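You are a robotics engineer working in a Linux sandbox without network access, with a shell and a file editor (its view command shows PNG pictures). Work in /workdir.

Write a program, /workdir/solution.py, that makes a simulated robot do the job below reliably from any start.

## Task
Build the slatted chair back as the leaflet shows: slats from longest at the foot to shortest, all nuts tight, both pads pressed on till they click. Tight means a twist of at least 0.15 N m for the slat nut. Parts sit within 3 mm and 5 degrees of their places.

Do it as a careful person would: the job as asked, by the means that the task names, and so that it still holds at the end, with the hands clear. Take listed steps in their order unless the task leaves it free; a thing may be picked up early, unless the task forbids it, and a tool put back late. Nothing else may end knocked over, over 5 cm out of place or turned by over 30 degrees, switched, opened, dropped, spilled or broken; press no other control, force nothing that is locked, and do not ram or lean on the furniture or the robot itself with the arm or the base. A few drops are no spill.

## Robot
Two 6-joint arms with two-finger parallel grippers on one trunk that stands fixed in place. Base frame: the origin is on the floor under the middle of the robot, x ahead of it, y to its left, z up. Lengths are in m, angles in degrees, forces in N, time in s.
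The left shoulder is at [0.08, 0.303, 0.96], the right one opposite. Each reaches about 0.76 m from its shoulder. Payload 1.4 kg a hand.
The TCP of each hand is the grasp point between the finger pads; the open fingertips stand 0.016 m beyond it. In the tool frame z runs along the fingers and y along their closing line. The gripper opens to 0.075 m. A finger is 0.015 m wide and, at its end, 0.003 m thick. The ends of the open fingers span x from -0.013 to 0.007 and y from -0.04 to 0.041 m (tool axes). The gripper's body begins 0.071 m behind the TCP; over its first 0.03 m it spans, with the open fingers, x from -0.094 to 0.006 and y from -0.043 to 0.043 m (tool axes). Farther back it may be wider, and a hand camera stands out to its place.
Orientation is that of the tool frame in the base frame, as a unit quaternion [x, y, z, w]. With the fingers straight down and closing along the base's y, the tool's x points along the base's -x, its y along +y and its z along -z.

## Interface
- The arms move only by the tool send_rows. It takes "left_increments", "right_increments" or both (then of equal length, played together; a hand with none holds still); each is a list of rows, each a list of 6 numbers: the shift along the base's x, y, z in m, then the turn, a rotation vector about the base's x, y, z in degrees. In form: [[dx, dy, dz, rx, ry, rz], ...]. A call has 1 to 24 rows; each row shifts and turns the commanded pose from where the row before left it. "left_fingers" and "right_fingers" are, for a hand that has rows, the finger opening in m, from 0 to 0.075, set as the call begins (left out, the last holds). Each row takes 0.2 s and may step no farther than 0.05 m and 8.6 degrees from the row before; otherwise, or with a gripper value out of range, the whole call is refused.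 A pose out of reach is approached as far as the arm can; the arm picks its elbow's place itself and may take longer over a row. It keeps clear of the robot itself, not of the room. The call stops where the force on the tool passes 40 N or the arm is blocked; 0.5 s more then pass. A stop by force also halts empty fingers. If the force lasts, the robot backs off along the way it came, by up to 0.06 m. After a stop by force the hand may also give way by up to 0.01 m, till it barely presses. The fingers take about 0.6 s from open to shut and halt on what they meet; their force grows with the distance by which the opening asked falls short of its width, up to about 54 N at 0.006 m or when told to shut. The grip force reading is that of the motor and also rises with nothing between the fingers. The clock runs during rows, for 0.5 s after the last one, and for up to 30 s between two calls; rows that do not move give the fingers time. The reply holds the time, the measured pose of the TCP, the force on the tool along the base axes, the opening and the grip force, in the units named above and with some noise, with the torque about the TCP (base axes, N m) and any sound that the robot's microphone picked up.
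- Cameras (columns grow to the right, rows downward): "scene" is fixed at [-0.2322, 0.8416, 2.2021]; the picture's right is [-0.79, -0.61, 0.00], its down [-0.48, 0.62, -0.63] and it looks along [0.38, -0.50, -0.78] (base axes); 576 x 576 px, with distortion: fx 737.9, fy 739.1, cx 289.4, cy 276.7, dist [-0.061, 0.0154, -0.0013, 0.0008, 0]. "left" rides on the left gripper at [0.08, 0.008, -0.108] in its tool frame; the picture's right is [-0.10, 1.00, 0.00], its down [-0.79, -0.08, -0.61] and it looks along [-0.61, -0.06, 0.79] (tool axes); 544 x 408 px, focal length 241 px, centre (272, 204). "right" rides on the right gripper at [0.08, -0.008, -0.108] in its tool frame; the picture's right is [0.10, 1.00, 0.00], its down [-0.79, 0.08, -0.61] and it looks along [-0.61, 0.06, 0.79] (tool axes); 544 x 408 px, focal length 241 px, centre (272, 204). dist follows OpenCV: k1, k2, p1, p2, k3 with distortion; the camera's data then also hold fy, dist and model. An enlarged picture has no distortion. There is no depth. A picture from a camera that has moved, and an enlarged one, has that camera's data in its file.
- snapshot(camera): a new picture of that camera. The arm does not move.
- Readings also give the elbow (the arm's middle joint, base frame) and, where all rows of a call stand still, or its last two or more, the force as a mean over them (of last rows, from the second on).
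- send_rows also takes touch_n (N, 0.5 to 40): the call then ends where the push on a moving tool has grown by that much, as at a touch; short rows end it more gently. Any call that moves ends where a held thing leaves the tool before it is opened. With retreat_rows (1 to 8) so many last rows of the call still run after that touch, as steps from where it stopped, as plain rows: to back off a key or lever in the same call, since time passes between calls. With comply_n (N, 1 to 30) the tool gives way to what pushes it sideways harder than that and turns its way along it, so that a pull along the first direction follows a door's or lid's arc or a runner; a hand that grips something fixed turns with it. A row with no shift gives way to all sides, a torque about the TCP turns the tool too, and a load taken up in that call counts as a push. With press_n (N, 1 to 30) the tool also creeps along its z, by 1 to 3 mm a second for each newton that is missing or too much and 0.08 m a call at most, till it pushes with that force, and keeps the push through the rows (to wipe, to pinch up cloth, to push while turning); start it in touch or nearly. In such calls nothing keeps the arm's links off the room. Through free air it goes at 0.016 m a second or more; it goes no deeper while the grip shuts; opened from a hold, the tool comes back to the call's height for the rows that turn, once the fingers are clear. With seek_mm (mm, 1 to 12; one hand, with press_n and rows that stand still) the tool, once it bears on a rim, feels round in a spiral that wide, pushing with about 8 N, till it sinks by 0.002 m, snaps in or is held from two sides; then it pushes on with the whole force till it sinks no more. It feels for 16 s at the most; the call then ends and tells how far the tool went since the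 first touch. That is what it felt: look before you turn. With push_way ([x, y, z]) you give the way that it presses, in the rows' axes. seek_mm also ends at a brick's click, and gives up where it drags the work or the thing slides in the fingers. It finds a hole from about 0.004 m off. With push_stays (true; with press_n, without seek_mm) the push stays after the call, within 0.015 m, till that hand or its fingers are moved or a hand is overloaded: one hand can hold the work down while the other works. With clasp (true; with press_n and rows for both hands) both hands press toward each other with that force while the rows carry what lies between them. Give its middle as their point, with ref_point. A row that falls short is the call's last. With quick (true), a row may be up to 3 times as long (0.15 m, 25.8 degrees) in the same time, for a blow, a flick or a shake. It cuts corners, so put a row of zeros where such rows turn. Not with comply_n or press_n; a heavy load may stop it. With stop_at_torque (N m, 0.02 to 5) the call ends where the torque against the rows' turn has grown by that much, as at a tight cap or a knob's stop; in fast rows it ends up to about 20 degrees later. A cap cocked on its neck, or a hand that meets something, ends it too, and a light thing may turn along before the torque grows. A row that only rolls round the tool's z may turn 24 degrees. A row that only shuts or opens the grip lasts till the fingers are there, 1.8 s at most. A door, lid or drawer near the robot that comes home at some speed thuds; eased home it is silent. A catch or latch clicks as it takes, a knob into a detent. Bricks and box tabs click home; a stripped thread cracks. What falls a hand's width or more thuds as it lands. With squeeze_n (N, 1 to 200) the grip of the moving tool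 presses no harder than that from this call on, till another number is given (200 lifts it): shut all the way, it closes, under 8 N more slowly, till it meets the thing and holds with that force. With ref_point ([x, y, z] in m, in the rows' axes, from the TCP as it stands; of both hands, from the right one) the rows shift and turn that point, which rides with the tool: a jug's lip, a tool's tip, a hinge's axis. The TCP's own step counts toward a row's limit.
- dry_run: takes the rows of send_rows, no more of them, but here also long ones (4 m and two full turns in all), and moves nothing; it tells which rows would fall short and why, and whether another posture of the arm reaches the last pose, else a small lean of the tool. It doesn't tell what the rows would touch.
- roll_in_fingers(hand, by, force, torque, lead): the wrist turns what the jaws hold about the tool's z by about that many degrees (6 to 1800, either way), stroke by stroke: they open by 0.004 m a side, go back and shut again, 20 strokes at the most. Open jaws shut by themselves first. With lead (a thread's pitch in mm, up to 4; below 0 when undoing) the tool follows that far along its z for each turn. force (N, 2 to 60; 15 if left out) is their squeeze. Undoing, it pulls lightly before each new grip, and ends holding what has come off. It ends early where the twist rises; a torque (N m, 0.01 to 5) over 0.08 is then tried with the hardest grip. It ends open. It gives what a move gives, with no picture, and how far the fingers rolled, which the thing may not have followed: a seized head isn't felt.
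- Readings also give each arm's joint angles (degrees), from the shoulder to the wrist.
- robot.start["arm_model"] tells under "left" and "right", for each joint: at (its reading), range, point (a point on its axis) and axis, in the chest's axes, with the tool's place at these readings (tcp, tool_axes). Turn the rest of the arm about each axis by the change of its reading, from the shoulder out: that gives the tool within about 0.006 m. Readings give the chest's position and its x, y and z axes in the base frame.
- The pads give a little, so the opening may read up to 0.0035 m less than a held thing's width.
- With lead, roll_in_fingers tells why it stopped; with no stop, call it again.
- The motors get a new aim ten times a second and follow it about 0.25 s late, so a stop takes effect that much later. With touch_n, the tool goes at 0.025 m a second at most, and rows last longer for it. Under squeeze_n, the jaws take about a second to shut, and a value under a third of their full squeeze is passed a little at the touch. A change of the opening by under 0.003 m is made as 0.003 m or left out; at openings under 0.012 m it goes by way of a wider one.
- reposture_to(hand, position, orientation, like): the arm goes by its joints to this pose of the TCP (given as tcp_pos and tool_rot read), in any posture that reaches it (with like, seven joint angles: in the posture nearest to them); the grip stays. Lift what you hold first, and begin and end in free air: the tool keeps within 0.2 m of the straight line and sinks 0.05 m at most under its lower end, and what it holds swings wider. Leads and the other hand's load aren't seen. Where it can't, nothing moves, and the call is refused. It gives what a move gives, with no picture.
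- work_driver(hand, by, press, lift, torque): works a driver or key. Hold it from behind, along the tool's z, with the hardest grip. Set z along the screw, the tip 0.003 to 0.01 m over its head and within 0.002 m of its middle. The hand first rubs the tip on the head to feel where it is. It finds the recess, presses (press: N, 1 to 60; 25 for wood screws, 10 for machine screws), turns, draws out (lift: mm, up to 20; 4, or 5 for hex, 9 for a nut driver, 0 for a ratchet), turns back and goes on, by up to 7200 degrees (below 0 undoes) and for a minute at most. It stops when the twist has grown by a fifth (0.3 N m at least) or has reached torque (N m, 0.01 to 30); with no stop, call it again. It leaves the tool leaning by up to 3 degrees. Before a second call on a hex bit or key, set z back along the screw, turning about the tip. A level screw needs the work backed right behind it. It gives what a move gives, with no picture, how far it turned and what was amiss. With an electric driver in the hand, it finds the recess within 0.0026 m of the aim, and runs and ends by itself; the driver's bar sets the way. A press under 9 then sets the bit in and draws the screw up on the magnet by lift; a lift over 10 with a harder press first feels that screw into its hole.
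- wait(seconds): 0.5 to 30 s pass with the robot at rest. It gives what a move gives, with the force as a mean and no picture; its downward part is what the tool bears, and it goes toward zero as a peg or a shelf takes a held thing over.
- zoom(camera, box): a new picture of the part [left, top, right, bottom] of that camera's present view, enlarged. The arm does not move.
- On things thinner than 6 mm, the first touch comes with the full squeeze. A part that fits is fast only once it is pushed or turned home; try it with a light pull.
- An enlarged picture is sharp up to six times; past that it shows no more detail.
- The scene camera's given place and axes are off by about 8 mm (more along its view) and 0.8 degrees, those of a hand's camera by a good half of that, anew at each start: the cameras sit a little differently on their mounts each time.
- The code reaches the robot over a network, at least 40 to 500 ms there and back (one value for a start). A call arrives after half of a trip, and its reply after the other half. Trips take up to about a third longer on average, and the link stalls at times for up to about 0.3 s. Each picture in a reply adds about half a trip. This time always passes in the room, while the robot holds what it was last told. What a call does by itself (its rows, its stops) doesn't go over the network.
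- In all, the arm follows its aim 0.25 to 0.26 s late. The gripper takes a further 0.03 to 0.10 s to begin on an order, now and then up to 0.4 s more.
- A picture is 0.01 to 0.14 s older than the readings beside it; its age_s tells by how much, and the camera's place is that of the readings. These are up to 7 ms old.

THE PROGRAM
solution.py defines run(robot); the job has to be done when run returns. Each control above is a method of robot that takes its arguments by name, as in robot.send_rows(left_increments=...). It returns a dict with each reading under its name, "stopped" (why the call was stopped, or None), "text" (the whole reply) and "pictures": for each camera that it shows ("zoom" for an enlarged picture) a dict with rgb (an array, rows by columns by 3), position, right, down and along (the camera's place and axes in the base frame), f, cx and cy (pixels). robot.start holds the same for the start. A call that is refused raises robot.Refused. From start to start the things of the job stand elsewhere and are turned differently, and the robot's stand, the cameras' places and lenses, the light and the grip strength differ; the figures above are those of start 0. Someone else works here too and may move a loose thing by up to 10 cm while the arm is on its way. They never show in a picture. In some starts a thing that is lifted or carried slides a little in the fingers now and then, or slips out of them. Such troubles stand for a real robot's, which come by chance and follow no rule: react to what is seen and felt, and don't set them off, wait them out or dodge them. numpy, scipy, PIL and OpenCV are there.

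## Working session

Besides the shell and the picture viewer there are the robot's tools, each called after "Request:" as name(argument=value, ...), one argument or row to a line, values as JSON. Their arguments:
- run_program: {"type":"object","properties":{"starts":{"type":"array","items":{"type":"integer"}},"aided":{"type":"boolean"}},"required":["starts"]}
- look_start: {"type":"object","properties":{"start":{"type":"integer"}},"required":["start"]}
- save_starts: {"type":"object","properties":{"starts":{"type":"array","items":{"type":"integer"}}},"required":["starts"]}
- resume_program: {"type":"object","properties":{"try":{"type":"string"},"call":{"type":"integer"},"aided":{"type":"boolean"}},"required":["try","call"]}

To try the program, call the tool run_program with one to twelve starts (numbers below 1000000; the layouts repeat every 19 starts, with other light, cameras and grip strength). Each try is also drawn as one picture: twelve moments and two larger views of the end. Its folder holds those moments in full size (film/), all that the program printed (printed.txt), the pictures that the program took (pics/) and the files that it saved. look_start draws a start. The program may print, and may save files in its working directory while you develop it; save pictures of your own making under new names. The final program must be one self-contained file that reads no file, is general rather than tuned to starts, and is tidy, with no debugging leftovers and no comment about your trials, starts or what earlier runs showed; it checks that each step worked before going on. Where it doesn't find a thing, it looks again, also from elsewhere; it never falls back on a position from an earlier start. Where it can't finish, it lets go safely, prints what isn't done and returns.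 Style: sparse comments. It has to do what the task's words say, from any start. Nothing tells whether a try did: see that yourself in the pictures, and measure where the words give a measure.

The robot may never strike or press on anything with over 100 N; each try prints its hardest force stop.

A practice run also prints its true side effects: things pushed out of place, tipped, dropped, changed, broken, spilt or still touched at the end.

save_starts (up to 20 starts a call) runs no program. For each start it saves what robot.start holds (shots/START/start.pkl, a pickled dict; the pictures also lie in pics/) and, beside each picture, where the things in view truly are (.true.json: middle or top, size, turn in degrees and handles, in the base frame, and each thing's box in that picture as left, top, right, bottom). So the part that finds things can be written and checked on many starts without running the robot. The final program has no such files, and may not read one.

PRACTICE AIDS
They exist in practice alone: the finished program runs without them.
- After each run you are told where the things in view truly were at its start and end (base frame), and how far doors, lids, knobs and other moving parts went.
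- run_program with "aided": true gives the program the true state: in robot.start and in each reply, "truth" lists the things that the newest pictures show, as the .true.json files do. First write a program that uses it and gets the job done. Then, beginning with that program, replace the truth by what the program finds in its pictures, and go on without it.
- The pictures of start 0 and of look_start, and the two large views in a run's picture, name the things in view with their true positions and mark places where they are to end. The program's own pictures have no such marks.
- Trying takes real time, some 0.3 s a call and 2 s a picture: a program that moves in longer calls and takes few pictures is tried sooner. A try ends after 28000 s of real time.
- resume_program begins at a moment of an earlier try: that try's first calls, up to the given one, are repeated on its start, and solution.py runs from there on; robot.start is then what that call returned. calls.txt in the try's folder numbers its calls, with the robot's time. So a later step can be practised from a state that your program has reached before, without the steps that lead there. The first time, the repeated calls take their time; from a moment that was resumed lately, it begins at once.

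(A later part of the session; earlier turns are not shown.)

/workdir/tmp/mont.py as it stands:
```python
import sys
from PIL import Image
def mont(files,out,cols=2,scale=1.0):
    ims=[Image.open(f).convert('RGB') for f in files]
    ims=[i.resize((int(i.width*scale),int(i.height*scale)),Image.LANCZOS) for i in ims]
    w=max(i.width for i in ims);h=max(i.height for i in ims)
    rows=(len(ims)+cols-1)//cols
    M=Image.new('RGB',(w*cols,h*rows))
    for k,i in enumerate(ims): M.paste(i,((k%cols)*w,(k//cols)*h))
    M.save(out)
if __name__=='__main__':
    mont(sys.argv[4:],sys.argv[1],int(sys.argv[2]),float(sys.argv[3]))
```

View /workdir/runs/049_start103/film.png

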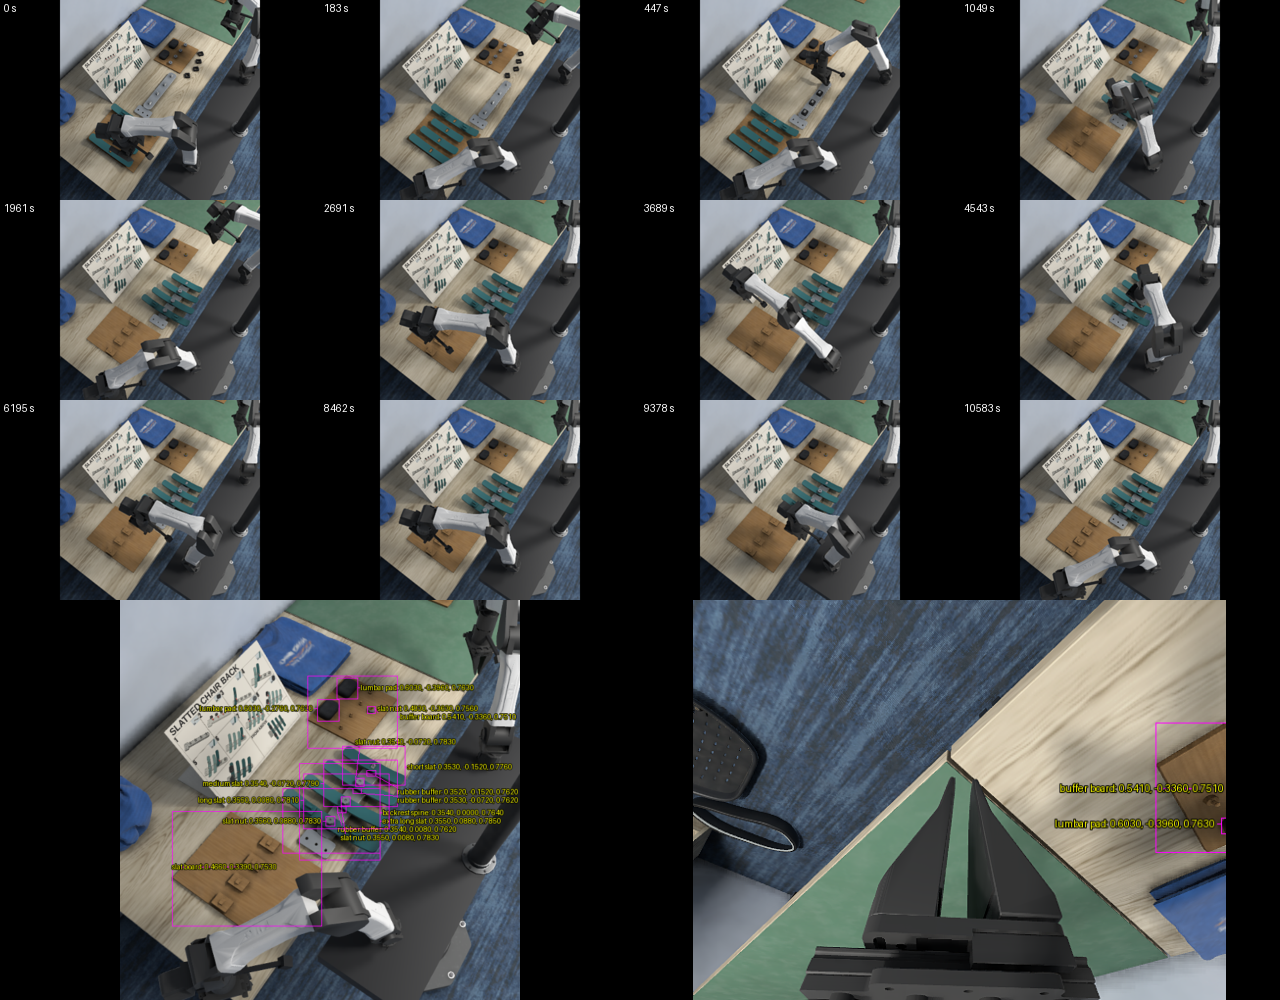

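```bash
cd /workdir; python3 dev/mont.py 0.8 3 49_103:1175,1183,1186,1187,1191,1193 | tail -3; cat src/c_vision.py
```

```text
def ramp(x, a, b):
    return np.clip((x - a) / (b - a), 0, 1)


class View:
    """One picture, with the camera's true pose as far as it is known."""

    def __init__(self, picture, arm):
        self.rgb = np.asarray(picture['rgb']).astype(np.float32)
        self.f, self.centre = picture['f'], np.array([picture['cx'], picture['cy']]) - .5
        self.size = np.array(self.rgb.shape[1::-1])
        self.smooth = cv2.GaussianBlur(np.sqrt(self.rgb + 4), (0, 0), .8)
        self.T, self.q, self.play = arm.camera(), arm.q, arm.play
        self.cover(arm.eye, arm.width, arm.eye_doubt)
        self.sort_colours(arm.wood)

    def cover(self, eye, width, margin):
        """Mask the gripper's body and, unless margin is None, its fingers."""
        self.mask = np.zeros(self.rgb.shape[:2], np.uint8)
        for rings in finger_pieces(width) if margin is not None else []:
            outline = cv2.convexHull(self.project(move(inv(eye), np.vstack(rings) * MM)).round().astype(np.int32))
            cv2.fillConvexPoly(self.mask, outline, 1)
            cv2.polylines(self.mask, [outline], True, 1, int(2 * margin * self.f / 130 + 3))
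        self.mask[max(0, int(self.centre[1] + .33 * self.f)):] = 1

    def sort_colours(self, wood):
        """Rate each pixel against the table's colour, which is about wood."""
        logs = np.log(cv2.GaussianBlur(self.rgb, (0, 0), .7) + 4)
        tint = np.dstack([logs[..., 2] - logs[..., 0], logs[..., 1] - logs[..., 0], logs[..., 1]])
        bright = tint[(self.mask == 0) & (tint[..., 2] > np.percentile(tint[..., 2], 50))]
        for width in (.2, .1):
            like = bright[(np.abs(bright[:, :2] - wood[:2]) < width).all(1)]
            if len(like) > 3000:
                wood = np.median(like, 0)
        self.wood = wood
        cool, green, light = np.moveaxis(tint - wood, 2, 0)
        teal = (ramp(green, .14, .22) * ramp(green - cool / 3, .05, .11)
                * ramp(cool - green, .45, .3) * ramp(cool - green, -.15, -.03))
        grey = ramp(cool, .1, .22) * ramp(green - .5 * cool, .2, .1) * ramp(cool, .75, .6) * ramp(light, -1, -.7)
        board, rough = ramp(cool, -.18, -.3), cv2.morphologyEx(light, cv2.MORPH_GRADIENT, np.ones((5, 5)))
        black = ramp(light, -.6, -1.1) * ramp(cool, -.3, -.1) * ramp(green, .5, .35)
        self.colour = {
            'teal': teal,
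            'grey': grey * (1 - teal),
            'black': black,
            'black in shadow': black * np.maximum(ramp(cool, .11, .17), ramp(light, -1.3, -1.7)),
            'board': board,
            'bare board': board * ramp(rough, .22, .14),
            'brass': ramp(cool, -.55, -.8),
            'table': ramp(np.abs(cool), .25, .15) * ramp(green, .2, .1) * ramp(light, -1.8, -1.4)}

    def project(self, P):
        return self.f * P[..., :2] / np.maximum(P[..., 2:], 1e-3) + self.centre

    def free(self, uv, margin=3):
        inside = ((uv >= margin) & (uv < self.size - 1 - margin)).all(-1)
        ij = np.clip(uv, 0, self.size - 1).round().astype(int)
        return inside & (self.mask[ij[..., 1], ij[..., 0]] == 0)

    def shows(self, P):
        """Whether the world points P are all in sight, and from well above."""
        return self.free(self.project(move(inv(self.T), P))).all() and unit(self.T[:3, 3] - P.mean(0))[2] > .65

    def sample(self, uv, image=None):
        uv = uv.astype(np.float32)
        return cv2.remap(self.smooth if image is None else image, uv[..., 0], uv[..., 1], cv2.INTER_LINEAR,
                         borderMode=cv2.BORDER_REPLICATE)

    def probe(self, colour, P, ignored=0):
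        """How much the world points P have this colour, and which of them are in sight."""
        uv = self.project(move(inv(self.T), P))
        value = self.sample(uv.reshape(-1, uv.shape[-2], 2), self.colour[colour] * (1 - ignored))
        return value.reshape(uv.shape[:-1]), self.free(uv, 1)

    def paint(self, layers):
        """An image in which each of the shapes, at its pose, has its value; later ones cover earlier ones."""
        image = np.zeros_like(self.mask)
        for shape, T, value in layers:
            for corners in shape.corners:
                ahead = move(inv(self.T) @ T, corners)
                ahead[:, 2] = np.maximum(ahead[:, 2], .01)
                cv2.fillConvexPoly(image, cv2.convexHull(self.project(ahead).round().astype(np.int32)), int(value))
        return image

    def border(self, colour, shape, T):
        """How much of this colour is missing just inside the outline of a shape at T, and present just outside it."""
        inside, scale, shares = self.paint([(shape, T, 1)]), self.f * MM / norm((T - self.T)[:3, 3]), []
        for side, wanted in ((inside, 1), (1 - inside, 0)):
            apart = cv2.distanceTransform(side, cv2.DIST_L2, 3) - 1.5
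            band = (apart > scale / 2) & (apart < 4.5 * scale) & (self.mask == 0)
            shares.append(np.abs(self.colour[colour][band] - wanted).sum() / max(band.sum(), 1))
        return shares

    @staticmethod
    def strength(step):
        grey = step.mean(-1)
        return np.sqrt(grey ** 2 + 3 * ((step - grey[..., None]) ** 2).sum(-1))

    def steps_across(self, uv, normal, reach, keep=4):
        """The strongest steps in colour along each normal: their offsets in pixels and their strengths."""
        line = uv[:, None] + np.arange(-reach - 1, reach + 2)[:, None] * normal[:, None]
        along = normal[:, None, ::-1] * [1, -1]
        colours = sum(self.sample(line + t * along) for t in (-1.5, 0, 1.5)) / 3
        g = self.strength(colours[:, 2:] - colours[:, :-2]) * self.free(line[:, 1:-1], 1)
        before, here, after = g[:, :-2], g[:, 1:-1], g[:, 2:]
        peak = np.where((here >= before) & (here > after) & (before > 0) & (after > 0), here, 0)
        fine = np.clip(.5 * (before - after) / np.minimum(before - 2 * here + after, -1e-6), -.5, .5)
        k = np.argsort(-peak, 1)[:, :keep]
        return k + 1 - reach + np.take_along_axis(fine, k, 1), np.take_along_axis(peak, k, 1)

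    def hidden(self, P, others, grow=1):
        hidden = np.zeros(len(P), bool)
        for shape, T in others:
            hidden[~hidden] = shape.hides(move(inv(T), self.T[:3, 3]), move(inv(T), P[~hidden]), grow)
        return hidden

    def edges(self, shape, T, others=()):
        """The edge points in sight of a shape at T: their indices, pixels, normals and pixels per mm."""
        C = inv(self.T) @ T
        i = np.where(shape.visible(inv(C)[:3, 3]))[0]
        P = move(C, shape.P[i])
        uv, scale = self.project(P), self.f * MM / np.maximum(P[:, 2], .02)
        along = self.project(P + shape.D[i] @ C[:3, :3].T * MM) - uv
        ok = self.free(uv) & (P[:, 2] > .02) & (np.linalg.norm(along, axis=1) > .2 * scale)
        ok[ok] = ~self.hidden(move(T, shape.P[i[ok]]), others)
        return i[ok], uv[ok], unit(along[ok])[:, ::-1] * [1, -1], scale[ok]


@dataclass
class Fit:
    T: np.ndarray
    information: np.ndarray
    score: float
    count: int


NO_FIT = Fit(np.eye(4), np.zeros((6, 6)), 0, 0)


def best_fit(fits):
    return max(fits, key=lambda found: found.score, default=NO_FIT)


def fit(views, shape, T, prior, others=(), reaches=(3, 2, 1)):
    """Lay a shape's edges onto the pictures, starting from the pose T, whose covariance is prior."""
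    guess, weight = T, np.linalg.inv(prior)
    for reach in reaches:
        found = []
        for view in views:
            i, uv, normal, scale = view.edges(shape, T, others)
            if len(i) > 2:
                offset, g = view.steps_across(uv, normal, int(min(60, 3 + 1.3 * reach * scale.max())))
                g = g ** 2 / (g ** 2 + .25 ** 2) * np.sqrt(g / (g.max(1, keepdims=True) + 1e-6))
                found.append((view, i, normal, (uv * normal).sum(1)[:, None] + offset, g, scale))
        if not found:
            return Fit(guess, np.zeros((6, 6)), 0, 0)
        for width in reach * np.array([.6, .5, .4, .35, .3, .25]):
            H, b, hits = np.zeros((6, 6)), np.zeros(6), []
            for view, i, normal, target, g, scale in found:
                world = move(T, shape.P[i])
                P = move(inv(view.T), world)
                miss = target - (view.project(P) * normal).sum(1)[:, None]
                w = g * np.exp(-.5 * (miss / np.hypot(width * scale, .6)[:, None]) ** 2)
                w /= w.sum(1, keepdims=True) + .15
                G = np.c_[normal, -(normal * P[:, :2]).sum(1) / P[:, 2]] * (view.f / P[:, 2:]) @ view.T[:3, :3].T
                J = np.c_[G, np.cross(world - T[:3, 3], G)]
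                trust = .25 / (np.hypot(.15 * scale, .4) ** 2 + (.3 * width * scale) ** 2)
                H += (J.T * (trust * w.sum(1))) @ J
                b += J.T @ (trust * (w * miss).sum(1))
                hits.append(w.sum(1)[shape.kind[i] != Shape.FAINT])
            T = nudge(T, np.linalg.solve(H + weight, b - weight @ gap(T, guess)))
    hits = np.concatenate(hits)
    return Fit(T, H, hits.sum() / max(len(hits), 1), len(hits))


def slide(view, shape, poses, reach, others=()):
    """Slide each pose across the picture by up to reach mm onto the edges there; best first."""
    found = []
    for T in poses:
        i, uv, normal, scale = view.edges(shape, T, others)
        if len(i) < 12:
            continue
        some = np.linspace(0, len(i) - 1, min(len(i), 160)).astype(int)
        scale = np.median(scale)
        pitch = max(1., .6 * scale, reach * scale / 16)
        span = int(reach * scale / pitch) + 1
        shifts = np.mgrid[-span:span + 1, -span:span + 1].reshape(2, -1).T * pitch
        uv, step = uv[some] + shifts[:, None], max(1.2, .8 * pitch) * normal[some]
        g = view.strength(view.sample(uv + step) - view.sample(uv - step)) ** 2
        score = np.where(view.free(uv, 1), g / (g + .8 ** 2), .2).mean(1)
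        found.append((score.max(), pose(p=view.T[:3, :2] @ shifts[np.argmax(score)] * MM / scale) @ T))
    return [T for _, T in sorted(found, key=lambda entry: -entry[0])]


def colour_shares(view, kind, poses, others=(), shade=None):
    """For each pose and each group of probes, how well the colours agree; nan where the group is out of sight."""
    poses, shares = np.array(poses), []
    for points, wanted in kind.shape.probes:
        P = points @ poses[:, :3, :3].transpose(0, 2, 1) + poses[:, None, :3, 3]
        value, seen = view.probe(shade or kind.colour, P)
        seen &= ~view.hidden(P.reshape(-1, 3), others).reshape(seen.shape)
        share = ((1 - np.abs(value - wanted)) * seen).sum(1) / np.maximum(seen.sum(1), 1)
        shares.append(np.where(seen.sum(1) > 1, share + .15 * (1 - wanted), np.nan))
    return np.array(shares).T


def colour_match(view, kind, T, others=(), unseen=.7):
    return max(np.nan_to_num(colour_shares(view, kind, [T], others, shade), nan=unseen).min() for shade in kind.shades)


def colours_agree(views, kind, T, others, unseen):
    """Whether a part at T has its colours; a small one that is not flat is told by its outline or its brass."""
    if kind.long and views[0].border(kind.colour, kind.shape, T)[0] > .07:
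        return False
    if slope(T) < 15 or kind.long:
        return colour_match(views[0], kind, T, others, unseen) > .6
    if not colour_shares(views[0], kind, [T], others)[0, 0] > .5:
        return False
    brass = move(T, kind.shape.brass)
    if not len(brass):
        return views[-1].border(kind.colour, kind.shape, T)[1] < .35
    brass = brass[~views[-1].hidden(brass, [(kind.shape, T), *others], -.3)]
    return len(brass) < 8 or views[-1].probe('brass', brass)[0].sum() > 1


def along_sight(view, T, rise):
    """The pose T moved along its line of sight until it is rise mm higher."""
    ray = (T - view.T)[:3, 3]
    return pose(p=ray / ray[2] * rise * MM) @ T


def centred(view, kind, T, pitch):
    """Tip a slat by pitch and slide it over its patch of colour until its hole and its ends agree."""
    ray = (T - view.T)[:3, 3]
    x, y, _ = T[:3, 0] - ray / ray[2] * np.tan(pitch * DEG)
    T = pose(p=T[:3, 3]) @ turn(z=np.arctan2(y, x) / DEG)
    poses = np.array([along_sight(view, T, rise) @ turn(z=yaw) @ turn(y=pitch)
                      for rise in (0, 6, 12, -6, -13, -20) for yaw in (0, -3, 3)])
    shifts = np.array([shift(along, across) for along in range(-60, 61, 3) for across in (-8, -4, 0, 4, 8)])
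    poses = (poses[:, None] @ shifts).reshape(-1, 4, 4)
    closed, _ = view.probe(kind.colour, (poses @ shift(z=SLAT_HEIGHT))[:, :3, 3])
    scores = np.nan_to_num(colour_shares(view, kind, poses)).sum(1) - closed
    best = poses[scores > scores.max() - .05]
    return best[np.argmin(np.linalg.norm(best[:, :3, 3] - np.median(best[:, :3, 3], 0), axis=1))]


def patches(view, kind, table, most, ignored=0):
    """Poses on the table at which a patch of the right colour and outline lies."""
    cell = 3 if kind.long else 2
    grid = np.mgrid[142:760:cell, -800:800:cell] * MM
    plane = np.dstack([*grid, np.full(grid[0].shape, table + kind.middle * MM)])
    values, (seen, *_) = zip(*(view.probe(shade, plane, ignored) for shade in kind.shades))
    values, seen = [value * seen for value in values], seen.astype(np.float32)
    half = int(norm(kind.size) / 2 + 14) // cell
    x, y = np.mgrid[-half:half + 1, -half:half + 1] * cell
    scores, yaws = [], np.arange(0, min(kind.period, 180), 4 if kind.long else 45 if kind.size[0] < 40 else 15)
    for yaw in yaws * DEG:
        beyond = np.maximum(np.abs(x * np.cos(yaw) + y * np.sin(yaw)) - kind.size[0] / 2,
                            np.abs(y * np.cos(yaw) - x * np.sin(yaw)) - kind.size[1] / 2)
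        means = []
        for zone in (beyond < -2, (beyond > 5) & (beyond < 13)):
            kernel = zone.astype(np.float32) / zone.sum()
            sums = np.array([cv2.filter2D(value, -1, kernel) for value in values])
            means.append(sums / np.maximum(cv2.filter2D(seen, -1, kernel), .7))
        scores.append((means[0] - means[1]).max(0))
    reached = (np.hypot(grid[0] - .06, np.abs(grid[1]) - .3) < .64) & (grid[0] > .18)
    best, which, poses = np.max(scores, 0) * reached, np.argmax(scores, 0), []
    while len(poses) < most and best.max() > .25:
        i, j = np.unravel_index(np.argmax(best), best.shape)
        poses.append(pose(p=[*grid[:, i, j], table + kind.rest * MM]) @ turn(z=yaws[which[i, j]]))
        apart = move(inv(poses[-1]), np.dstack([*grid, grid[0]]))[..., :2] / MM
        best[(np.abs(apart) < .75 * np.array(kind.size)).all(2)] = 0
    return poses
```

View /workdir/tmp/a.png

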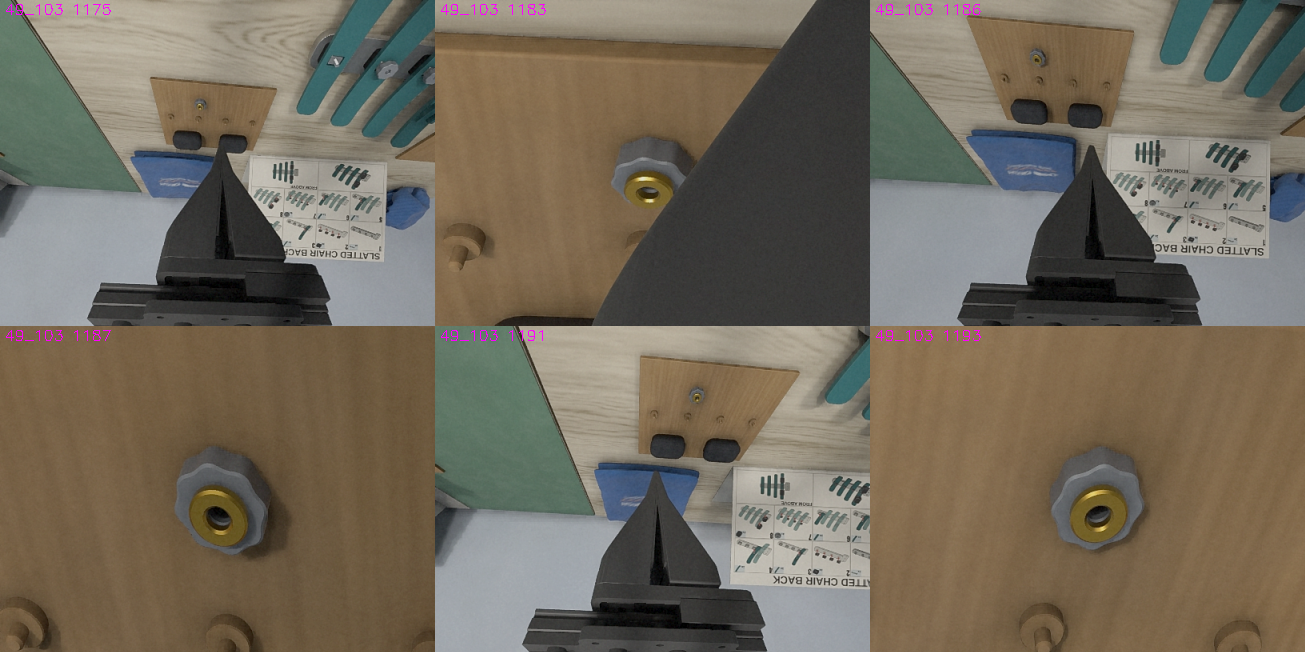

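```bash
cd /workdir; sed -n 34,145p runs/049_start96/trace.txt | grep -v "recognise buffer none at \[ *[3-9][0-9][0-9]" | cut -c1-170 | head -60; echo ...; grep -n "\[ *1[5-9][0-9]\.[0-9]* *-4[5-9]" runs/049_start96/trace.txt | cut -c1-190 | head -30
```

```text
 101  227.4 recognise buffer 0.79 n 554 [ 209.91 -441.03  747.51] yaw 99.0 slope 0.5 moved [-2.09 -1.03 -1.35  0.36  0.31  9.05]
 101  227.4 plan [ 209.91 -441.03  747.51] yaw 99.0 slope 0.5 cost 0.4 ('right', 'tool yaw -81 tilt 0 lean -0')
 104  236.8 recognise buffer 0.82 n 520 [ 209.29 -442.62  747.71] yaw 98.7 slope 0.2 moved [-0.61 -1.58  0.2  -0.15 -0.39 -0.3 ]
 104  236.8 plan [ 209.29 -442.62  747.71] yaw 98.7 slope 0.2 cost 0.4 ('right', 'tool yaw -81 tilt 0 lean 0')
 106  242.5 pushed: miss [-0.53  0.43 -0.08  0.19 -0.    0.01] force [ 0.31 -0.13  0.86]
 108  247.8 TROUBLE in grasp : the fingers did not close on the buffer
 108  247.8 recover
 111  253.4 ===== buffer 2
 113  257.8 look right [ 209.29 -442.62] from [ 204.96 -440.88  966.31] yaw -0.3 slope 0.1
 114  257.8 recognise buffer 0.81 n 518 [ 218.66 -334.79  748.65] yaw -136.4 slope 0.4 moved [  4.66   1.21  -0.21   0.17   0.62 178.64]
 114  257.8 plan [ 218.66 -334.79  748.65] yaw -136.4 slope 0.4 cost 1.3 ('right', 'tool yaw 44 tilt 0 lean -0')
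 117  263.1 recognise buffer 0.80 n 520 [ 217.72 -334.33  748.03] yaw -136.5 slope 0.3 moved [-0.94  0.46 -0.62  0.06 -0.03 -0.11]
 117  263.1 plan [ 217.72 -334.33  748.03] yaw -136.5 slope 0.3 cost 1.2 ('right', 'tool yaw 44 tilt -8 lean -0')
 119  269.0 pushed: miss [-1.66 -0.37 -0.15 -0.08  0.26  0.02] force [ 0.24 -0.2   1.12]
 120  271.4 grasp right miss [-1.83 -0.4  -0.16 -0.09  0.28  0.02] width 30.7
 123  274.1 grip change [-2.18 -0.07  3.1   1.32 -3.67  0.73] score 0.84
 123  274.1 insert right
 126  279.7 grip change [-0.03 -0.05  0.05 -0.01 -0.16  0.27] score 0.81
 126  279.7 spine change [ 0.16 -0.99 -1.02 -0.26 -0.18  0.3 ] score 0.74 n 468
 126  279.7 sight: part at [ 2.55  1.35 56.37  0.83 -0.29]
 129  287.4 pushed: miss [ 0.6   0.26  1.37  0.1  -0.23 -0.09] force [0.05 0.17 0.61]
 131  287.4 grip change [-0.02  0.01  0.04 -0.02  0.05 -0.06] score 0.82
 131  287.4 spine change [-1.38  1.    0.45 -0.16  0.02  0.08] score 0.75 n 367
 131  287.4 sight: part at [ 2.07 -0.73  4.9   0.21 -0.21]
 131  287.4 land from [ 2.07 -0.73  5.7   0.21 -0.21 -0.12]
 135  294.6 landed    [-0.25 -0.13 -0.65  0.32  0.58 -0.32] pulses 3 [-0.7  -1.31  0.68]
 140  302.8 pushed: miss [ 0.59  0.64  3.44  0.47  0.17 -0.33] force [ 0.   -0.5   1.02]
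 142  302.8 grip change [-0.14  0.11  0.05 -0.3  -0.49 -0.27] score 0.82
 142  302.8 spine change [ 0.21  0.15  0.02 -0.07  0.05 -0.08] score 0.74 n 383
 142  302.8 sight: part at [ 0.18  0.79 -5.64  1.05  0.45]
 143  306.1 pushed: miss [ 0.15  0.09  3.26  0.41  0.11 -0.06] force [-0.15  0.01  0.79]
 148  314.8 spine change [ 1.51 -0.46  0.49  0.43  0.1  -0.15] score 0.75 n 641
 148  314.8 recognise buffer 0.81 n 416 [311.18   0.62 763.79] yaw -93.2 slope 0.0 moved [-0.4  -0.38  1.23 -0.01 -0.21  0.43]
 148  314.8 sits True [ 0.33 -0.35  0.23 -0.01 -0.21  0.43]
 148  314.8 ===== buffer 3
 150  321.0 look right [ 310.09 -337.28] from [ 204.39 -357.66 1016.15] yaw -0.9 slope 12.8
 151  321.0 recognise buffer 0.76 n 546 [ 318.64 -413.6   755.99] yaw 50.5 slope 0.2 moved [-5.36  0.4   7.13 -0.16  0.08  5.54]
 151  321.0 plan [ 318.64 -413.6   755.99] yaw 50.5 slope 0.2 cost 0.5 ('right', 'tool yaw -39 tilt 0 lean -0')
 154  329.7 recognise buffer 0.83 n 526 [ 318.39 -414.25  756.99] yaw 50.4 slope 0.1 moved [-0.25 -0.65  1.    0.06 -0.04 -0.1 ]
 154  329.7 plan [ 318.39 -414.25  756.99] yaw 50.4 slope 0.1 cost 0.4 ('right', 'tool yaw -40 tilt 0 lean -0')
 156  335.4 pushed: miss [-0.17 -0.34 -0.31 -0.05  0.3  -0.14] force [-0.01  0.2   0.9 ]
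 157  338.0 grasp right miss [-0.8   0.36 -0.83  0.09  0.27 -0.12] width 34.4
 160  340.7 grip change [-1.17  0.02  1.02  0.79 -0.42  0.54] score 0.84
 160  340.7 insert right
 163  346.1 grip change [-0.79 -0.09  2.19  0.6  -4.62  0.3 ] score 0.84
 163  346.1 spine change [ 0.82 -1.2  -1.2  -0.05 -0.09 -0.09] score 0.71 n 759
 163  346.1 sight: part at [-3.23  2.54 53.29 -6.58  0.87]
 166  353.6 pushed: miss [ 0.34 -0.01  0.5   0.04 -0.22  0.04] force [-0.12  0.05  0.92]
 168  353.6 grip change [-0.12 -0.    0.13 -0.05 -0.18  0.  ] score 0.84
 168  353.6 spine change [-1.    0.68  0.12 -0.04  0.26  0.08] score 0.72 n 608
 168  353.6 sight: part at [ 1.35 -0.68  4.17  0.14  0.02]
 168  353.6 land from [ 1.35 -0.68  4.97  0.12 -0.66 -0.06]
 172  361.1 landed    [-0.25 -0.34 -0.78  0.19  0.06 -0.16] pulses 3 [-0.5  -0.39  1.18]
 175  366.2 pushed: miss [ 0.99 -0.28  0.88  0.06 -0.12 -0.15] force [0.11 0.15 0.99]
 177  366.2 grip change [-0.21  0.12  0.15 -0.51 -0.46 -0.41] score 0.85
 177  366.2 spine change [-0.01 -0.13  0.05 -0.06 -0.   -0.02] score 0.75 n 618
 177  366.2 sight: part at [ 1.27 -0.03 -8.4  -0.21  0.61]
 178  369.8 pushed: miss [ 1.51  0.05  2.59  0.13 -0.21 -0.11] force [-1.45 -0.7   2.63]
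 183  376.5 spine change [ 0.75  0.03 -0.06  0.1  -0.    0.02] score 0.74 n 651
 183  376.5 recognise buffer 0.81 n 414 [306.54 -79.8  763.09] yaw -93.4 slope 0.1 moved [-0.51 -0.36  1.57  0.   -0.46  0.26]
...
```

```bash
cd /workdir; grep -n "def buffer_shape" -A14 src/b_shapes.py; grep -n "def nut_shape" -A16 src/b_shapes.py; grep -n "def hand_points" -A14 src/b_shapes.py; grep -n "def down" -A6 src/a_math.py; grep -n "def slope" -A4 src/a_math.py;  grep -n "def level" -A4 src/a_math.py; grep -n "def heading" -A4 src/a_math.py; grep -n "def lowest" -A4 src/b_shapes.py; grep -n "def probes_of\|self.probes\|self.brass" src/b_shapes.py
```

```text
140:def buffer_shape():
141-    s = Shape(1.5)
142-    s.loft([ring(36 - 2 * inset, 32 - 2 * inset, 5 - inset, z) for inset, z in ((.5, 0), (0, .5), (0, 11.5), (.5, 12))],
143-           [s.OUTLINE, s.OUTLINE, s.CREASE, s.CREASE])
144-    s.hole(ring(21.4, 15.4, 1, 11.5, n=2), ring(21.4, 15.4, 1, .5, n=2))
145-    return s.finish([ring(29, 24, 6, 12, n=3)], [ring(54, 50, 16, 6, n=3)])
146-
147-
148-def nut_shape():
149-    s = Shape(1.5)
150-    s.loft([circle(r, z, n=48, lobes=.63) for r, z in ((12.03, 4.1), (12.58, 4.7), (12.58, 13.45), (12.03, 14))],
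151-           [s.CREASE] * 4, False, solid=False)
152-    s.loft([circle(13.2, z, n=16)[1::2] for z in (4.7, 13.45)], [s.NONE, s.NONE], solid=False)
153-    s.loft([circle(r, z) for r, z in ((7.5, 0), (8, .5), (8, 4.1))], [s.OUTLINE, s.CREASE, s.CORNER])
154-    s.solid(np.vstack([circle(12, z) for z in (4.3, 13.4)]))
148:def nut_shape():
149-    s = Shape(1.5)
150-    s.loft([circle(r, z, n=48, lobes=.63) for r, z in ((12.03, 4.1), (12.58, 4.7), (12.58, 13.45), (12.03, 14))],
151-           [s.CREASE] * 4, False, solid=False)
152-    s.loft([circle(13.2, z, n=16)[1::2] for z in (4.7, 13.45)], [s.NONE, s.NONE], solid=False)
153-    s.loft([circle(r, z) for r, z in ((7.5, 0), (8, .5), (8, 4.1))], [s.OUTLINE, s.CREASE, s.CORNER])
154-    s.solid(np.vstack([circle(12, z) for z in (4.3, 13.4)]))
155-    s.hole(circle(3.93, 14, n=14))
156-    s.hole(circle(3.44, 13.4, n=14))
157-    return s.finish([circle(8.5, 11.5, n=12)], [circle(22, 9, n=12)], circle(8, 1.3))
158-
159-
160-def pad_shape():
161-    s = Shape(2.5)
162-    s.loft([ring(71.2 - 2 * inset, 50.2 - 2 * inset, 15.4 - inset, z) for inset, z in ((1, 0), (0, 1), (0, 12.5))],
163-           [s.OUTLINE, s.OUTLINE, s.NONE])
164-    dome = [(.5, 12.5), (0, 15.2)]
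218:def hand_points(width):
219-    """Points on the fingers, the body and the camera's case, in the tool frame."""
220-    rings = [a + t * (b - a) for a, b in finger_pieces(width) for t in np.linspace(0, 1, 9)]
221-    rings += [(r + np.roll(r, 1, 0)) / 2 for r in rings]
222-    hull = [(x, y, -71) for x in range(-94, 7, 10) for y in range(-44, 45, 11)]
223-    case = [(x, y, -92) for x in range(60, 101, 10) for y in range(-30, 31, 10)]
224-    return np.vstack(rings + [hull, case]) * MM
225-
226-
227-def fingers_shape(width):
228-    s = Shape(1.5)
229-    for k, rings in enumerate(finger_pieces(width)):
230-        s.loft(rings, [s.NONE, s.OUTLINE if k % 3 == 2 else s.NONE])
231-    return s.finish()
232-
82:def down(yaw=0, tilt=0, lean=0):
83-    """Fingers down; tilt swings their tips forward, lean along the closing line."""
84-    return turn(z=yaw) @ turn(x=lean) @ turn(y=180 - tilt)
85-
86-
87-def spread(R, mm, deg):
88-    """Covariance of a pose from its deviations along the axes R."""
74:def slope(T):
75-    return np.arccos(np.clip(T[2, 2], -1, 1)) / DEG
76-
77-
78-def level(T):
78:def level(T):
79-    return pose(p=T[:3, 3]) @ turn(z=heading(T))
80-
81-
82-def down(yaw=0, tilt=0, lean=0):
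70:def heading(T):
71-    return np.arctan2(T[1, 0] - T[0, 1], T[0, 0] + T[1, 1]) / DEG
72-
73-
74-def slope(T):
83:    def lowest(self, T):
84-        return move(T, self.P)[:, 2].min()
85-
86-    def visible(self, eye):
87-        ray = unit(eye - self.P)
57:        self.kind, self.through, self.brass = A[:, 12], A[:, 13], brass * MM
58:        self.probes = [(np.array(group) * MM, wanted)
```

```bash
cd /workdir; awk '$1>=183 && $1<=300' runs/049_start96/trace.txt | grep -v "change\|sight\|land\|pushed" | cut -c1-170 | head -70; grep -n "recognise buffer 0" runs/049_start96/trace.txt | awk '$2>230' | cut -c1-150 | head -30
```

```text
 183  376.5 recognise buffer 0.81 n 414 [306.54 -79.8  763.09] yaw -93.4 slope 0.1 moved [-0.51 -0.36  1.57  0.   -0.46  0.26]
 183  376.5 sits True [ 0.4  -0.3   0.27  0.   -0.46  0.26]
 183  376.5 ===== buffer 4
 185  382.2 look right [ 310.09 -337.28] from [ 205.89 -357.65 1016.9 ] yaw -0.7 slope 12.7
 186  382.2 recognise buffer none at [ 468.   -302.    748.86] yaw 0.0 slope 0.0 best 0.59
 187  382.2 recognise buffer none at [ 436.   -300.    748.86] yaw 90.0 slope 0.0 best 0.56
 188  382.2 recognise buffer none at [668.   372.   748.86] yaw 90.0 slope 0.0 best 0.58
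 189  382.2 recognise buffer none at [ 468.   -430.    748.86] yaw 0.0 slope 0.0 best 0.57
 190  382.2 recognise buffer none at [ 434.   -424.    748.86] yaw 90.0 slope 0.0 best 0.55
 191  382.2 recognise buffer none at [ 436.   -392.    748.86] yaw 90.0 slope 0.0 best 0.54
 192  382.2 recognise buffer none at [666.   438.   748.86] yaw 0.0 slope 0.0 best 0.61
 194  416.8 look right [ 436. -300.] from [ 446.93 -299.4   914.84] yaw -0.1 slope 0.3
 195  416.8 recognise buffer none at [ 438.   -386.    748.86] yaw 0.0 slope 0.0 best 0.62
 196  416.8 recognise buffer none at [ 452.   -440.    748.86] yaw 0.0 slope 0.0 best 0.55
 197  416.8 recognise buffer none at [ 440.   -308.    748.86] yaw 0.0 slope 0.0 best 0.57
 198  416.8 recognise buffer none at [ 456.   -260.    748.86] yaw 0.0 slope 0.0 best 0.58
 199  416.8 recognise buffer none at [ 428.   -266.    748.86] yaw 90.0 slope 0.0 best 0.65
 200  416.8 recognise buffer none at [ 468.   -302.    748.86] yaw 90.0 slope 0.0 best 0.55
 201  416.8 recognise buffer none at [ 466.   -394.    748.86] yaw 90.0 slope 0.0 best 0.54
 202  416.8 recognise buffer none at [ 424.   -432.    748.86] yaw 90.0 slope 0.0 best 0.48
 204  458.2 look right [ 240.09 -277.28] from [ 223.47 -278.39 1017.58] yaw -0.0 slope 0.6
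 205  458.2 recognise buffer none at [ 442.   -304.    748.86] yaw 0.0 slope 0.0 best 0.58
 206  458.2 recognise buffer none at [564.   162.   748.86] yaw 0.0 slope 0.0 best 0.66
 207  458.2 recognise buffer none at [ 462.   -434.    748.86] yaw 0.0 slope 0.0 best 0.56
 208  458.2 recognise buffer none at [ 464.   -388.    748.86] yaw 0.0 slope 0.0 best 0.59
 209  458.2 recognise buffer none at [ 436.   -388.    748.86] yaw 0.0 slope 0.0 best 0.56
 210  458.2 recognise buffer none at [ 434.   -426.    748.86] yaw 90.0 slope 0.0 best 0.54
 211  458.2 recognise buffer none at [206.    98.   748.86] yaw 90.0 slope 0.0 best 0.47
 214  493.7 look left [564. 162.] from [512.55 157.18 917.88] yaw -0.4 slope 20.3
 215  493.7 recognise buffer none at [548.   116.   748.86] yaw 90.0 slope 0.0 best 0.58
 216  493.7 recognise buffer none at [660.   390.   748.86] yaw 90.0 slope 0.0 best 0.51
 217  493.7 recognise buffer none at [696.   368.   748.86] yaw 45.0 slope 0.0 best 0.65
 218  493.7 recognise buffer none at [662.   420.   748.86] yaw 90.0 slope 0.0 best 0.60
 219  493.7 recognise buffer none at [698.   332.   748.86] yaw 135.0 slope 0.0 best 0.62
 220  493.7 recognise buffer none at [686.   428.   748.86] yaw 45.0 slope 0.0 best 0.58
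 221  493.7 recognise buffer none at [636.   390.   748.86] yaw 45.0 slope 0.0 best 0.55
 223  527.5 look left [696. 368.] from [529.55 355.41 967.2 ] yaw 0.3 slope 20.3
 224  527.5 recognise buffer 0.69 n 272 [545.93 616.17 761.35] yaw 93.5 slope 63.9 moved [-0.07 -1.83 12.49  4.19 63.81  3.09]
 225  527.5 recognise buffer none at [664.   114.   748.86] yaw 135.0 slope 0.0 best 0.68
 226  527.5 recognise buffer none at [534.   190.   748.86] yaw 0.0 slope 0.0 best 0.69
 227  527.5 recognise buffer none at [638.   128.   748.86] yaw 135.0 slope 0.0 best 0.47
 228  527.5 recognise buffer none at [662.   446.   748.86] yaw 0.0 slope 0.0 best 0.48
 229  527.5 recognise buffer none at [674.   470.   748.86] yaw 90.0 slope 0.0 best 0.51
 230  527.5 recognise buffer none at [674.   394.   748.86] yaw 0.0 slope 0.0 best 0.51
 231  527.5 recognise buffer none at [552.   646.   748.86] yaw 90.0 slope 0.0 best 0.53
 231  527.5 plan [545.93 616.17 761.35] yaw 93.5 slope 63.9 cost 48.4 ('left', 'tool yaw -1 tilt 27 lean 5')
 234  566.1 recognise buffer none at [545.93 616.17 761.35] yaw 93.5 slope 63.9 best 0.71
 237  573.8 recognise buffer none at [545.93 616.17 761.35] yaw 93.5 slope 63.9 best 0.71
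 239  581.4 recognise buffer none at [494.   624.   748.86] yaw 90.0 slope 0.0 best 0.76
 239  581.4 TROUBLE in pick : the buffer is not where it was
 239  581.4 recover
 241  588.4 ===== buffer 4
 243  591.3 look right [ 310.09 -337.28] from [ 206.56 -358.63 1016.43] yaw -0.6 slope 12.3
 244  591.3 recognise buffer none at [ 442.   -268.    748.86] yaw 90.0 slope 0.0 best 0.54
 245  591.3 recognise buffer none at [ 472.   -266.    748.86] yaw 90.0 slope 0.0 best 0.67
 246  591.3 recognise buffer none at [666.   372.   748.86] yaw 90.0 slope 0.0 best 0.67
 247  591.3 recognise buffer none at [666.   436.   748.86] yaw 0.0 slope 0.0 best 0.68
 248  591.3 recognise buffer none at [ 466.   -430.    748.86] yaw 0.0 slope 0.0 best 0.63
 249  591.3 recognise buffer none at [ 434.   -424.    748.86] yaw 90.0 slope 0.0 best 0.58
 250  591.3 recognise buffer none at [ 466.   -386.    748.86] yaw 0.0 slope 0.0 best 0.63
 252  625.4 look right [ 472. -266.] from [ 452.74 -264.32  912.76] yaw -0.0 slope 9.2
 253  625.4 recognise buffer none at [ 438.   -388.    748.86] yaw 0.0 slope 0.0 best 0.54
 254  625.4 recognise buffer none at [ 454.   -444.    748.86] yaw 0.0 slope 0.0 best 0.57
 255  625.4 recognise buffer none at [ 442.   -262.    748.86] yaw 0.0 slope 0.0 best 0.61
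 256  625.4 recognise buffer none at [ 458.   -312.    748.86] yaw 0.0 slope 0.0 best 0.57
 257  625.4 recognise buffer 0.76 n 424 [ 667.8  -321.45  752.83] yaw 179.3 slope 99.4 moved [-12.2  -17.45   3.97  -0.91 136.99 116.09]
 258  625.4 recognise buffer none at [ 430.   -306.    748.86] yaw 90.0 slope 0.0 best 0.63
 259  625.4 recognise buffer none at [ 466.   -398.    748.86] yaw 90.0 slope 0.0 best 0.62
 260  625.4 recognise buffer none at [ 470.   -270.    748.86] yaw 90.0 slope 0.0 best 0.52
 260  625.4 plan [ 667.8  -321.45  752.83] yaw 179.3 slope 99.4 cost inf None
158: 257  625.4 recognise buffer 0.76 n 424 [ 667.8  -321.45  752.83] yaw 179.3 slope 99.4 moved [-12.2  -17.45   3.97  -0.91 136.99 116.09]
294: 413 1189.2 recognise buffer 0.70 n 428 [212.1  192.37 762.87] yaw -160.0 slope 100.2 moved [   8.1     0.37   14.01  -19.39 -127.61 -106.33]
313: 438 1256.8 recognise buffer 0.70 n 432 [646.89 409.41 745.99] yaw 70.6 slope 32.7 moved [-19.11 -26.59  -2.87  -5.1   32.42 -18.88]
437: 580 1791.2 recognise buffer 0.68 n 190 [388.89 624.28 756.9 ] yaw -179.7 slope 55.8 moved [   2.89    6.28    8.04  -83.97    3.26 -158.85]
471: 619 1902.5 recognise buffer 0.76 n 296 [ 662.67 -321.2   755.85] yaw -86.8 slope 99.6 moved [-17.33 -17.2    6.99 -77.52 -74.17 -62.31]
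475: 623 1902.5 recognise buffer 0.78 n 424 [ 624.46 -317.71  768.5 ] yaw -161.6 slope 96.7 moved [ -17.54   -7.71   19.64  -24.34 -123.68 -110.76]
625: 796 2495.4 recognise buffer 0.70 n 277 [393.5  746.69 773.65] yaw -154.6 slope 56.3 moved [-12.5  -15.31  24.79  56.26  34.94 104.63]
634: 809 2547.0 recognise buffer 0.69 n 220 [409.99 719.68 754.5 ] yaw 86.7 slope 55.9 moved [-0.01 -2.32  5.64 -0.03 55.94 -3.  ]
637: 812 2547.0 recognise buffer 0.73 n 424 [361.65 657.42 764.21] yaw 86.0 slope 75.1 moved [-12.35   7.42  15.35  75.15   1.4   -3.38]
641: 820 2602.5 recognise buffer 0.70 n 428 [611.76 644.18 754.35] yaw -3.6 slope 61.3 moved [17.76 -7.82  5.49 61.27  1.14 -3.29]
645: 824 2602.5 recognise buffer 0.73 n 276 [495.07 661.77 802.48] yaw -79.2 slope 89.9 moved [ -70.93    5.77   53.62  -38.31 -115.86 -121.74]
646: 825 2602.5 recognise buffer 0.79 n 326 [484.71 664.13 793.4 ] yaw -86.8 slope 89.8 moved [ -57.29    6.13   44.54  -31.46 -121.54 -125.85]
664: 844 2680.6 recognise buffer 0.74 n 424 [ 667.65 -321.08  753.72] yaw -92.2 slope 98.7 moved [-14.35 -17.08   4.86 -74.88 -77.   -66.41]
814:1014 3309.9 recognise buffer 0.72 n 430 [350.36 701.94 755.5 ] yaw 172.8 slope 54.2 moved [-1.64 11.94  6.64 39.67 43.54 76.06]
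815:1015 3309.9 recognise buffer 0.70 n 280 [358.09 484.63 793.78] yaw 35.8 slope 57.8 moved [-27.91  24.63  44.92  54.86  23.97 -49.38]
951:1174 3872.5 recognise buffer 0.74 n 424 [ 677.86 -305.48  778.97] yaw -8.6 slope 56.3 moved [-20.14   8.52  30.11  55.96   6.87  -7.89]
981:1209 3980.0 recognise buffer 0.72 n 81 [207.93 614.   748.16] yaw 176.7 slope 48.4 moved [ -6.07  -2.    -0.7   -0.22  72.62 161.38]
1138:1395 4646.3 recognise buffer 0.73 n 304 [356.7  482.01 789.2 ] yaw 108.6 slope 57.6 moved [-27.3   22.01  40.33  56.4  -12.92  16.96]
1297:1582 5308.5 recognise buffer 0.72 n 304 [359.51 485.17 794.24] yaw 105.1 slope 57.7 moved [-24.49  27.17  45.38  35.98 -55.21  95.03]
1298:1583 5308.5 recognise buffer 0.70 n 424 [366.83 487.88 799.87] yaw 104.8 slope 59.0 moved [-45.17  29.88  51.    57.71 -13.19  13.45]
1309:1596 5356.9 recognise buffer 0.73 n 423 [ 681.63 -300.37  756.38] yaw 90.9 slope 88.2 moved [-16.37   3.63   7.52  88.16  -2.54   0.72]
1356:1650 5541.1 recognise buffer 0.70 n 171 [633.61 441.7  748.79] yaw 86.8 slope 33.3 moved [-18.39  -2.3   -0.07  -1.28  33.28  -3.08]
1379:1673 5605.2 recognise buffer 0.80 n 357 [ 603.39 -294.21  765.12] yaw -0.6 slope 84.4 moved [-2.61  1.79 16.26 84.44 -1.31 -0.5 ]
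1511:1826 6231.1 recognise buffer 0.70 n 424 [214.56 194.53 773.8 ] yaw 145.3 slope 100.6 moved [ 10.56   2.53  24.94 -39.97 117.27  98.09]
1525:1841 6305.4 recognise buffer 0.73 n 234 [393.06 630.73 751.07] yaw 162.3 slope 56.6 moved [  5.06  12.73   2.21  78.05   9.98 144.4 ]
1556:1877 6431.6 recognise buffer 0.77 n 379 [ 677.3  -297.11  754.77] yaw -1.1 slope 84.8 moved [-6.7   6.89  5.9  84.74 -2.41 -0.86]
1560:1881 6431.6 recognise buffer 0.78 n 304 [ 596.28 -315.97  774.14] yaw -175.1 slope 96.3 moved [ -21.72   -7.97   25.27   -7.56 -131.48 -117.89]
1561:1882 6431.6 recognise buffer 0.77 n 304 [ 625.59 -317.92  764.34] yaw -80.5 slope 95.7 moved [-30.41  -7.92  15.48 -79.36 -64.46 -59.77]
1717:2060 7204.5 recognise buffer 0.68 n 157 [679.16 439.92 752.38] yaw 26.8 slope 50.0 moved [ 25.16   5.92   3.52  51.81  -8.63 -58.99]
1754:2102 7363.5 recognise buffer 0.77 n 420 [521.62 610.33 761.27] yaw 177.9 slope 111.2 moved [  1.62 -23.67  12.41   0.91 147.51 101.05]
```

```bash
cd /workdir; python3 dev/mont.py 0.8 3 49_96:113,150,185 | tail -3; cat dev/mont.py | head -20; cat dev/t_reg.py | head -40
```

```text
"""mont.py scale cols run:call ... -> tmp/a.png (plain pictures of those calls)"""
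import sys
exec(open('/workdir/dev/lib.py').read())
scale,cols=float(sys.argv[1]),int(sys.argv[2]); ims=[]; R={}
for a in sys.argv[3:]:
    run_,calls=a.split(':'); r=R.setdefault(run_,Replay(run_))
    for c in calls.split(','):
        i=min(k for k in r.files if k>=int(c)); im=cv2.imread(r.files[i])[...,::-1]
        im=cv2.resize(im,None,fx=scale,fy=scale,interpolation=cv2.INTER_AREA if scale<1 else cv2.INTER_CUBIC); im=(255*(im/255)**.75).astype(np.uint8)
        cv2.putText(im,f'{run_} {i}',(4,14),0,.5,(255,0,255),1); ims.append(im)
save(ims,cols)
"""t_reg.py run... : the stored recognise calls again with the current src; prints where the result differs from the old one or the truth"""
from lib import *
KINDS={k.name:k for k in [SPINE,BUFFER,NUT,PAD]+SLATS}
def view(d):
    v=View.__new__(View); v.rgb=cv2.imread(d['file'])[...,::-1].astype(np.float32); v.f,v.centre,v.T=d['f'],d['centre'],d['T']
    v.size=np.array(v.rgb.shape[1::-1]); v.smooth=cv2.GaussianBlur(np.sqrt(v.rgb+4),(0,0),.8); v.mask=cv2.imdecode(d['mask'],0); v.sort_colours(d['wood']); return v
def judge(c,T):
    kind=KINDS[c['kind']]; off=np.array(c['spine']['centre'][:2])-c['others'][0][1][:2,3]
    ts=[t for t in c['truth'] if (t['name']==kind.name if kind.long else kind.name in t['name'])]
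    if not ts: return 'none'
    p=(T@shift(z=kind.centre))[:3,3]; t=min(ts,key=lambda t:norm(np.array(t['centre'][:2])-off-p[:2]))
    d=norm(np.array(t['centre'][:2])-off-p[:2])/MM
    return f"d{d:.0f} tilt {slope(T):.0f}/{t['tilt']}"
if __name__=='__main__':
  only=os.environ.get('KIND','')
  for run in sys.argv[1:]:
    same=0
    for k,c in enumerate(pickle.load(open(f'/workdir/reg/{run}.pkl','rb'))):
        if only not in c['kind']: continue
        views=[view(d) for d in c['views']]; kind=KINDS[c['kind']]
        f=recognise(views,kind,c['T'],c['reach'],[(KINDS[n].shape,U) for n,U in c['others']],c['fresh']); old=c['old']
        if (not f and not old) or (f and old and norm((f.T-old[0])[:3,3])<2.5*MM and abs(slope(f.T)-slope(old[0]))<3): same+=1; continue
        print(run,k,c['n'],c['by'],c['kind'],'| old',old and '%.2f '%old[1]+judge(c,old[0]),'| new',f and '%.2f '%f.score+judge(c,f.T),
              '%.1f mm'%(norm((f.T-old[0])[:3,3])/MM) if f and old else '',flush=True)
    print(run,'same',same,flush=True)
```

View /workdir/tmp/a.png

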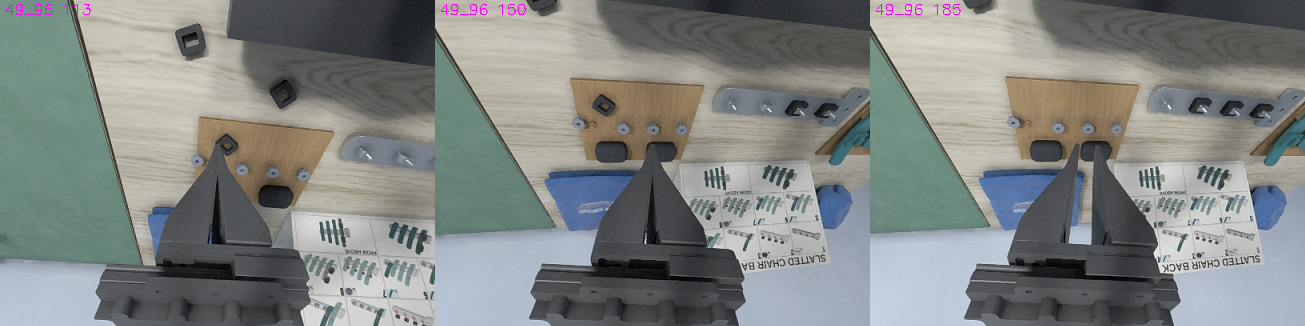

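```bash
cd /workdir; for d in runs/047_* runs/049_*; do f=$(ls -tr $d/pics | head -1); l=$(ls -t $d/pics | head -1); echo $d $(stat -c %y $d/pics/$f | cut -c12-19) $(stat -c %y $d/pics/$l | cut -c12-19) $(stat -c %y $d/printed.txt | cut -c12-19) calls $(wc -l < $d/calls.txt) pics $(ls $d/pics/*.png | wc -l); done; nproc; free -g | head -2; cat dev/final.py
```

```text
runs/047_start76 00:00:00 00:00:00 21:19:50 calls 1810 pics 315
runs/047_start77 00:00:00 00:00:00 23:39:23 calls 1633 pics 1273
runs/047_start78 00:00:00 00:00:00 21:23:25 calls 1895 pics 351
runs/047_start79 00:00:00 00:00:00 21:19:50 calls 1542 pics 321
runs/047_start80 00:00:00 00:00:00 21:20:50 calls 1583 pics 315
runs/047_start81 00:00:00 00:00:00 21:28:38 calls 1665 pics 328
runs/047_start82 00:00:00 00:00:00 21:20:20 calls 1608 pics 336
runs/047_start83 00:00:00 00:00:00 21:40:05 calls 2207 pics 530
runs/047_start84 00:00:00 00:00:00 23:04:12 calls 2748 pics 720
runs/047_start85 00:00:00 00:00:00 21:20:20 calls 1657 pics 323
runs/047_start86 00:00:00 00:00:00 22:09:45 calls 1710 pics 336
runs/047_start87 00:00:00 00:00:00 22:12:21 calls 1675 pics 331
runs/049_start102 00:00:00 00:00:00 00:13:34 calls 56 pics 18
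runs/049_start103 00:00:00 00:00:00 04:54:54 calls 3074 pics 1817
runs/049_start88 00:00:00 00:00:00 00:23:25 calls 1596 pics 346
runs/049_start89 00:00:00 00:00:00 01:26:53 calls 1902 pics 439
runs/049_start90 00:00:00 00:00:00 01:12:44 calls 1577 pics 314
runs/049_start91 00:00:00 00:00:00 00:26:31 calls 1651 pics 399
runs/049_start92 00:00:00 00:00:00 00:11:58 calls 1612 pics 338
runs/049_start93 00:00:00 00:00:00 00:12:42 calls 1458 pics 304
runs/049_start94 00:00:00 00:00:00 00:32:30 calls 1992 pics 480
runs/049_start95 00:00:00 00:00:00 00:11:57 calls 1496 pics 313
runs/049_start96 00:00:00 00:00:00 03:28:14 calls 2117 pics 1707
runs/049_start97 00:00:00 00:00:00 00:11:18 calls 1601 pics 335
2
               total        used        free      shared  buff/cache   available
Mem:               3           0           3           0           0           3
"""final.py [out]: the finished program"""
import glob,sys
src='\n\n\n'.join(open(f).read().strip('\n') for f in sorted(glob.glob('/workdir/src/*.py')))+'\n'
compile(src,'solution.py','exec'); open(sys.argv[1] if len(sys.argv)>1 else '/workdir/solution.py','w').write(src)
print(src.count('\n'),'lines; too long:',[k+1 for k,l in enumerate(src.split('\n')) if len(l)>120])
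```

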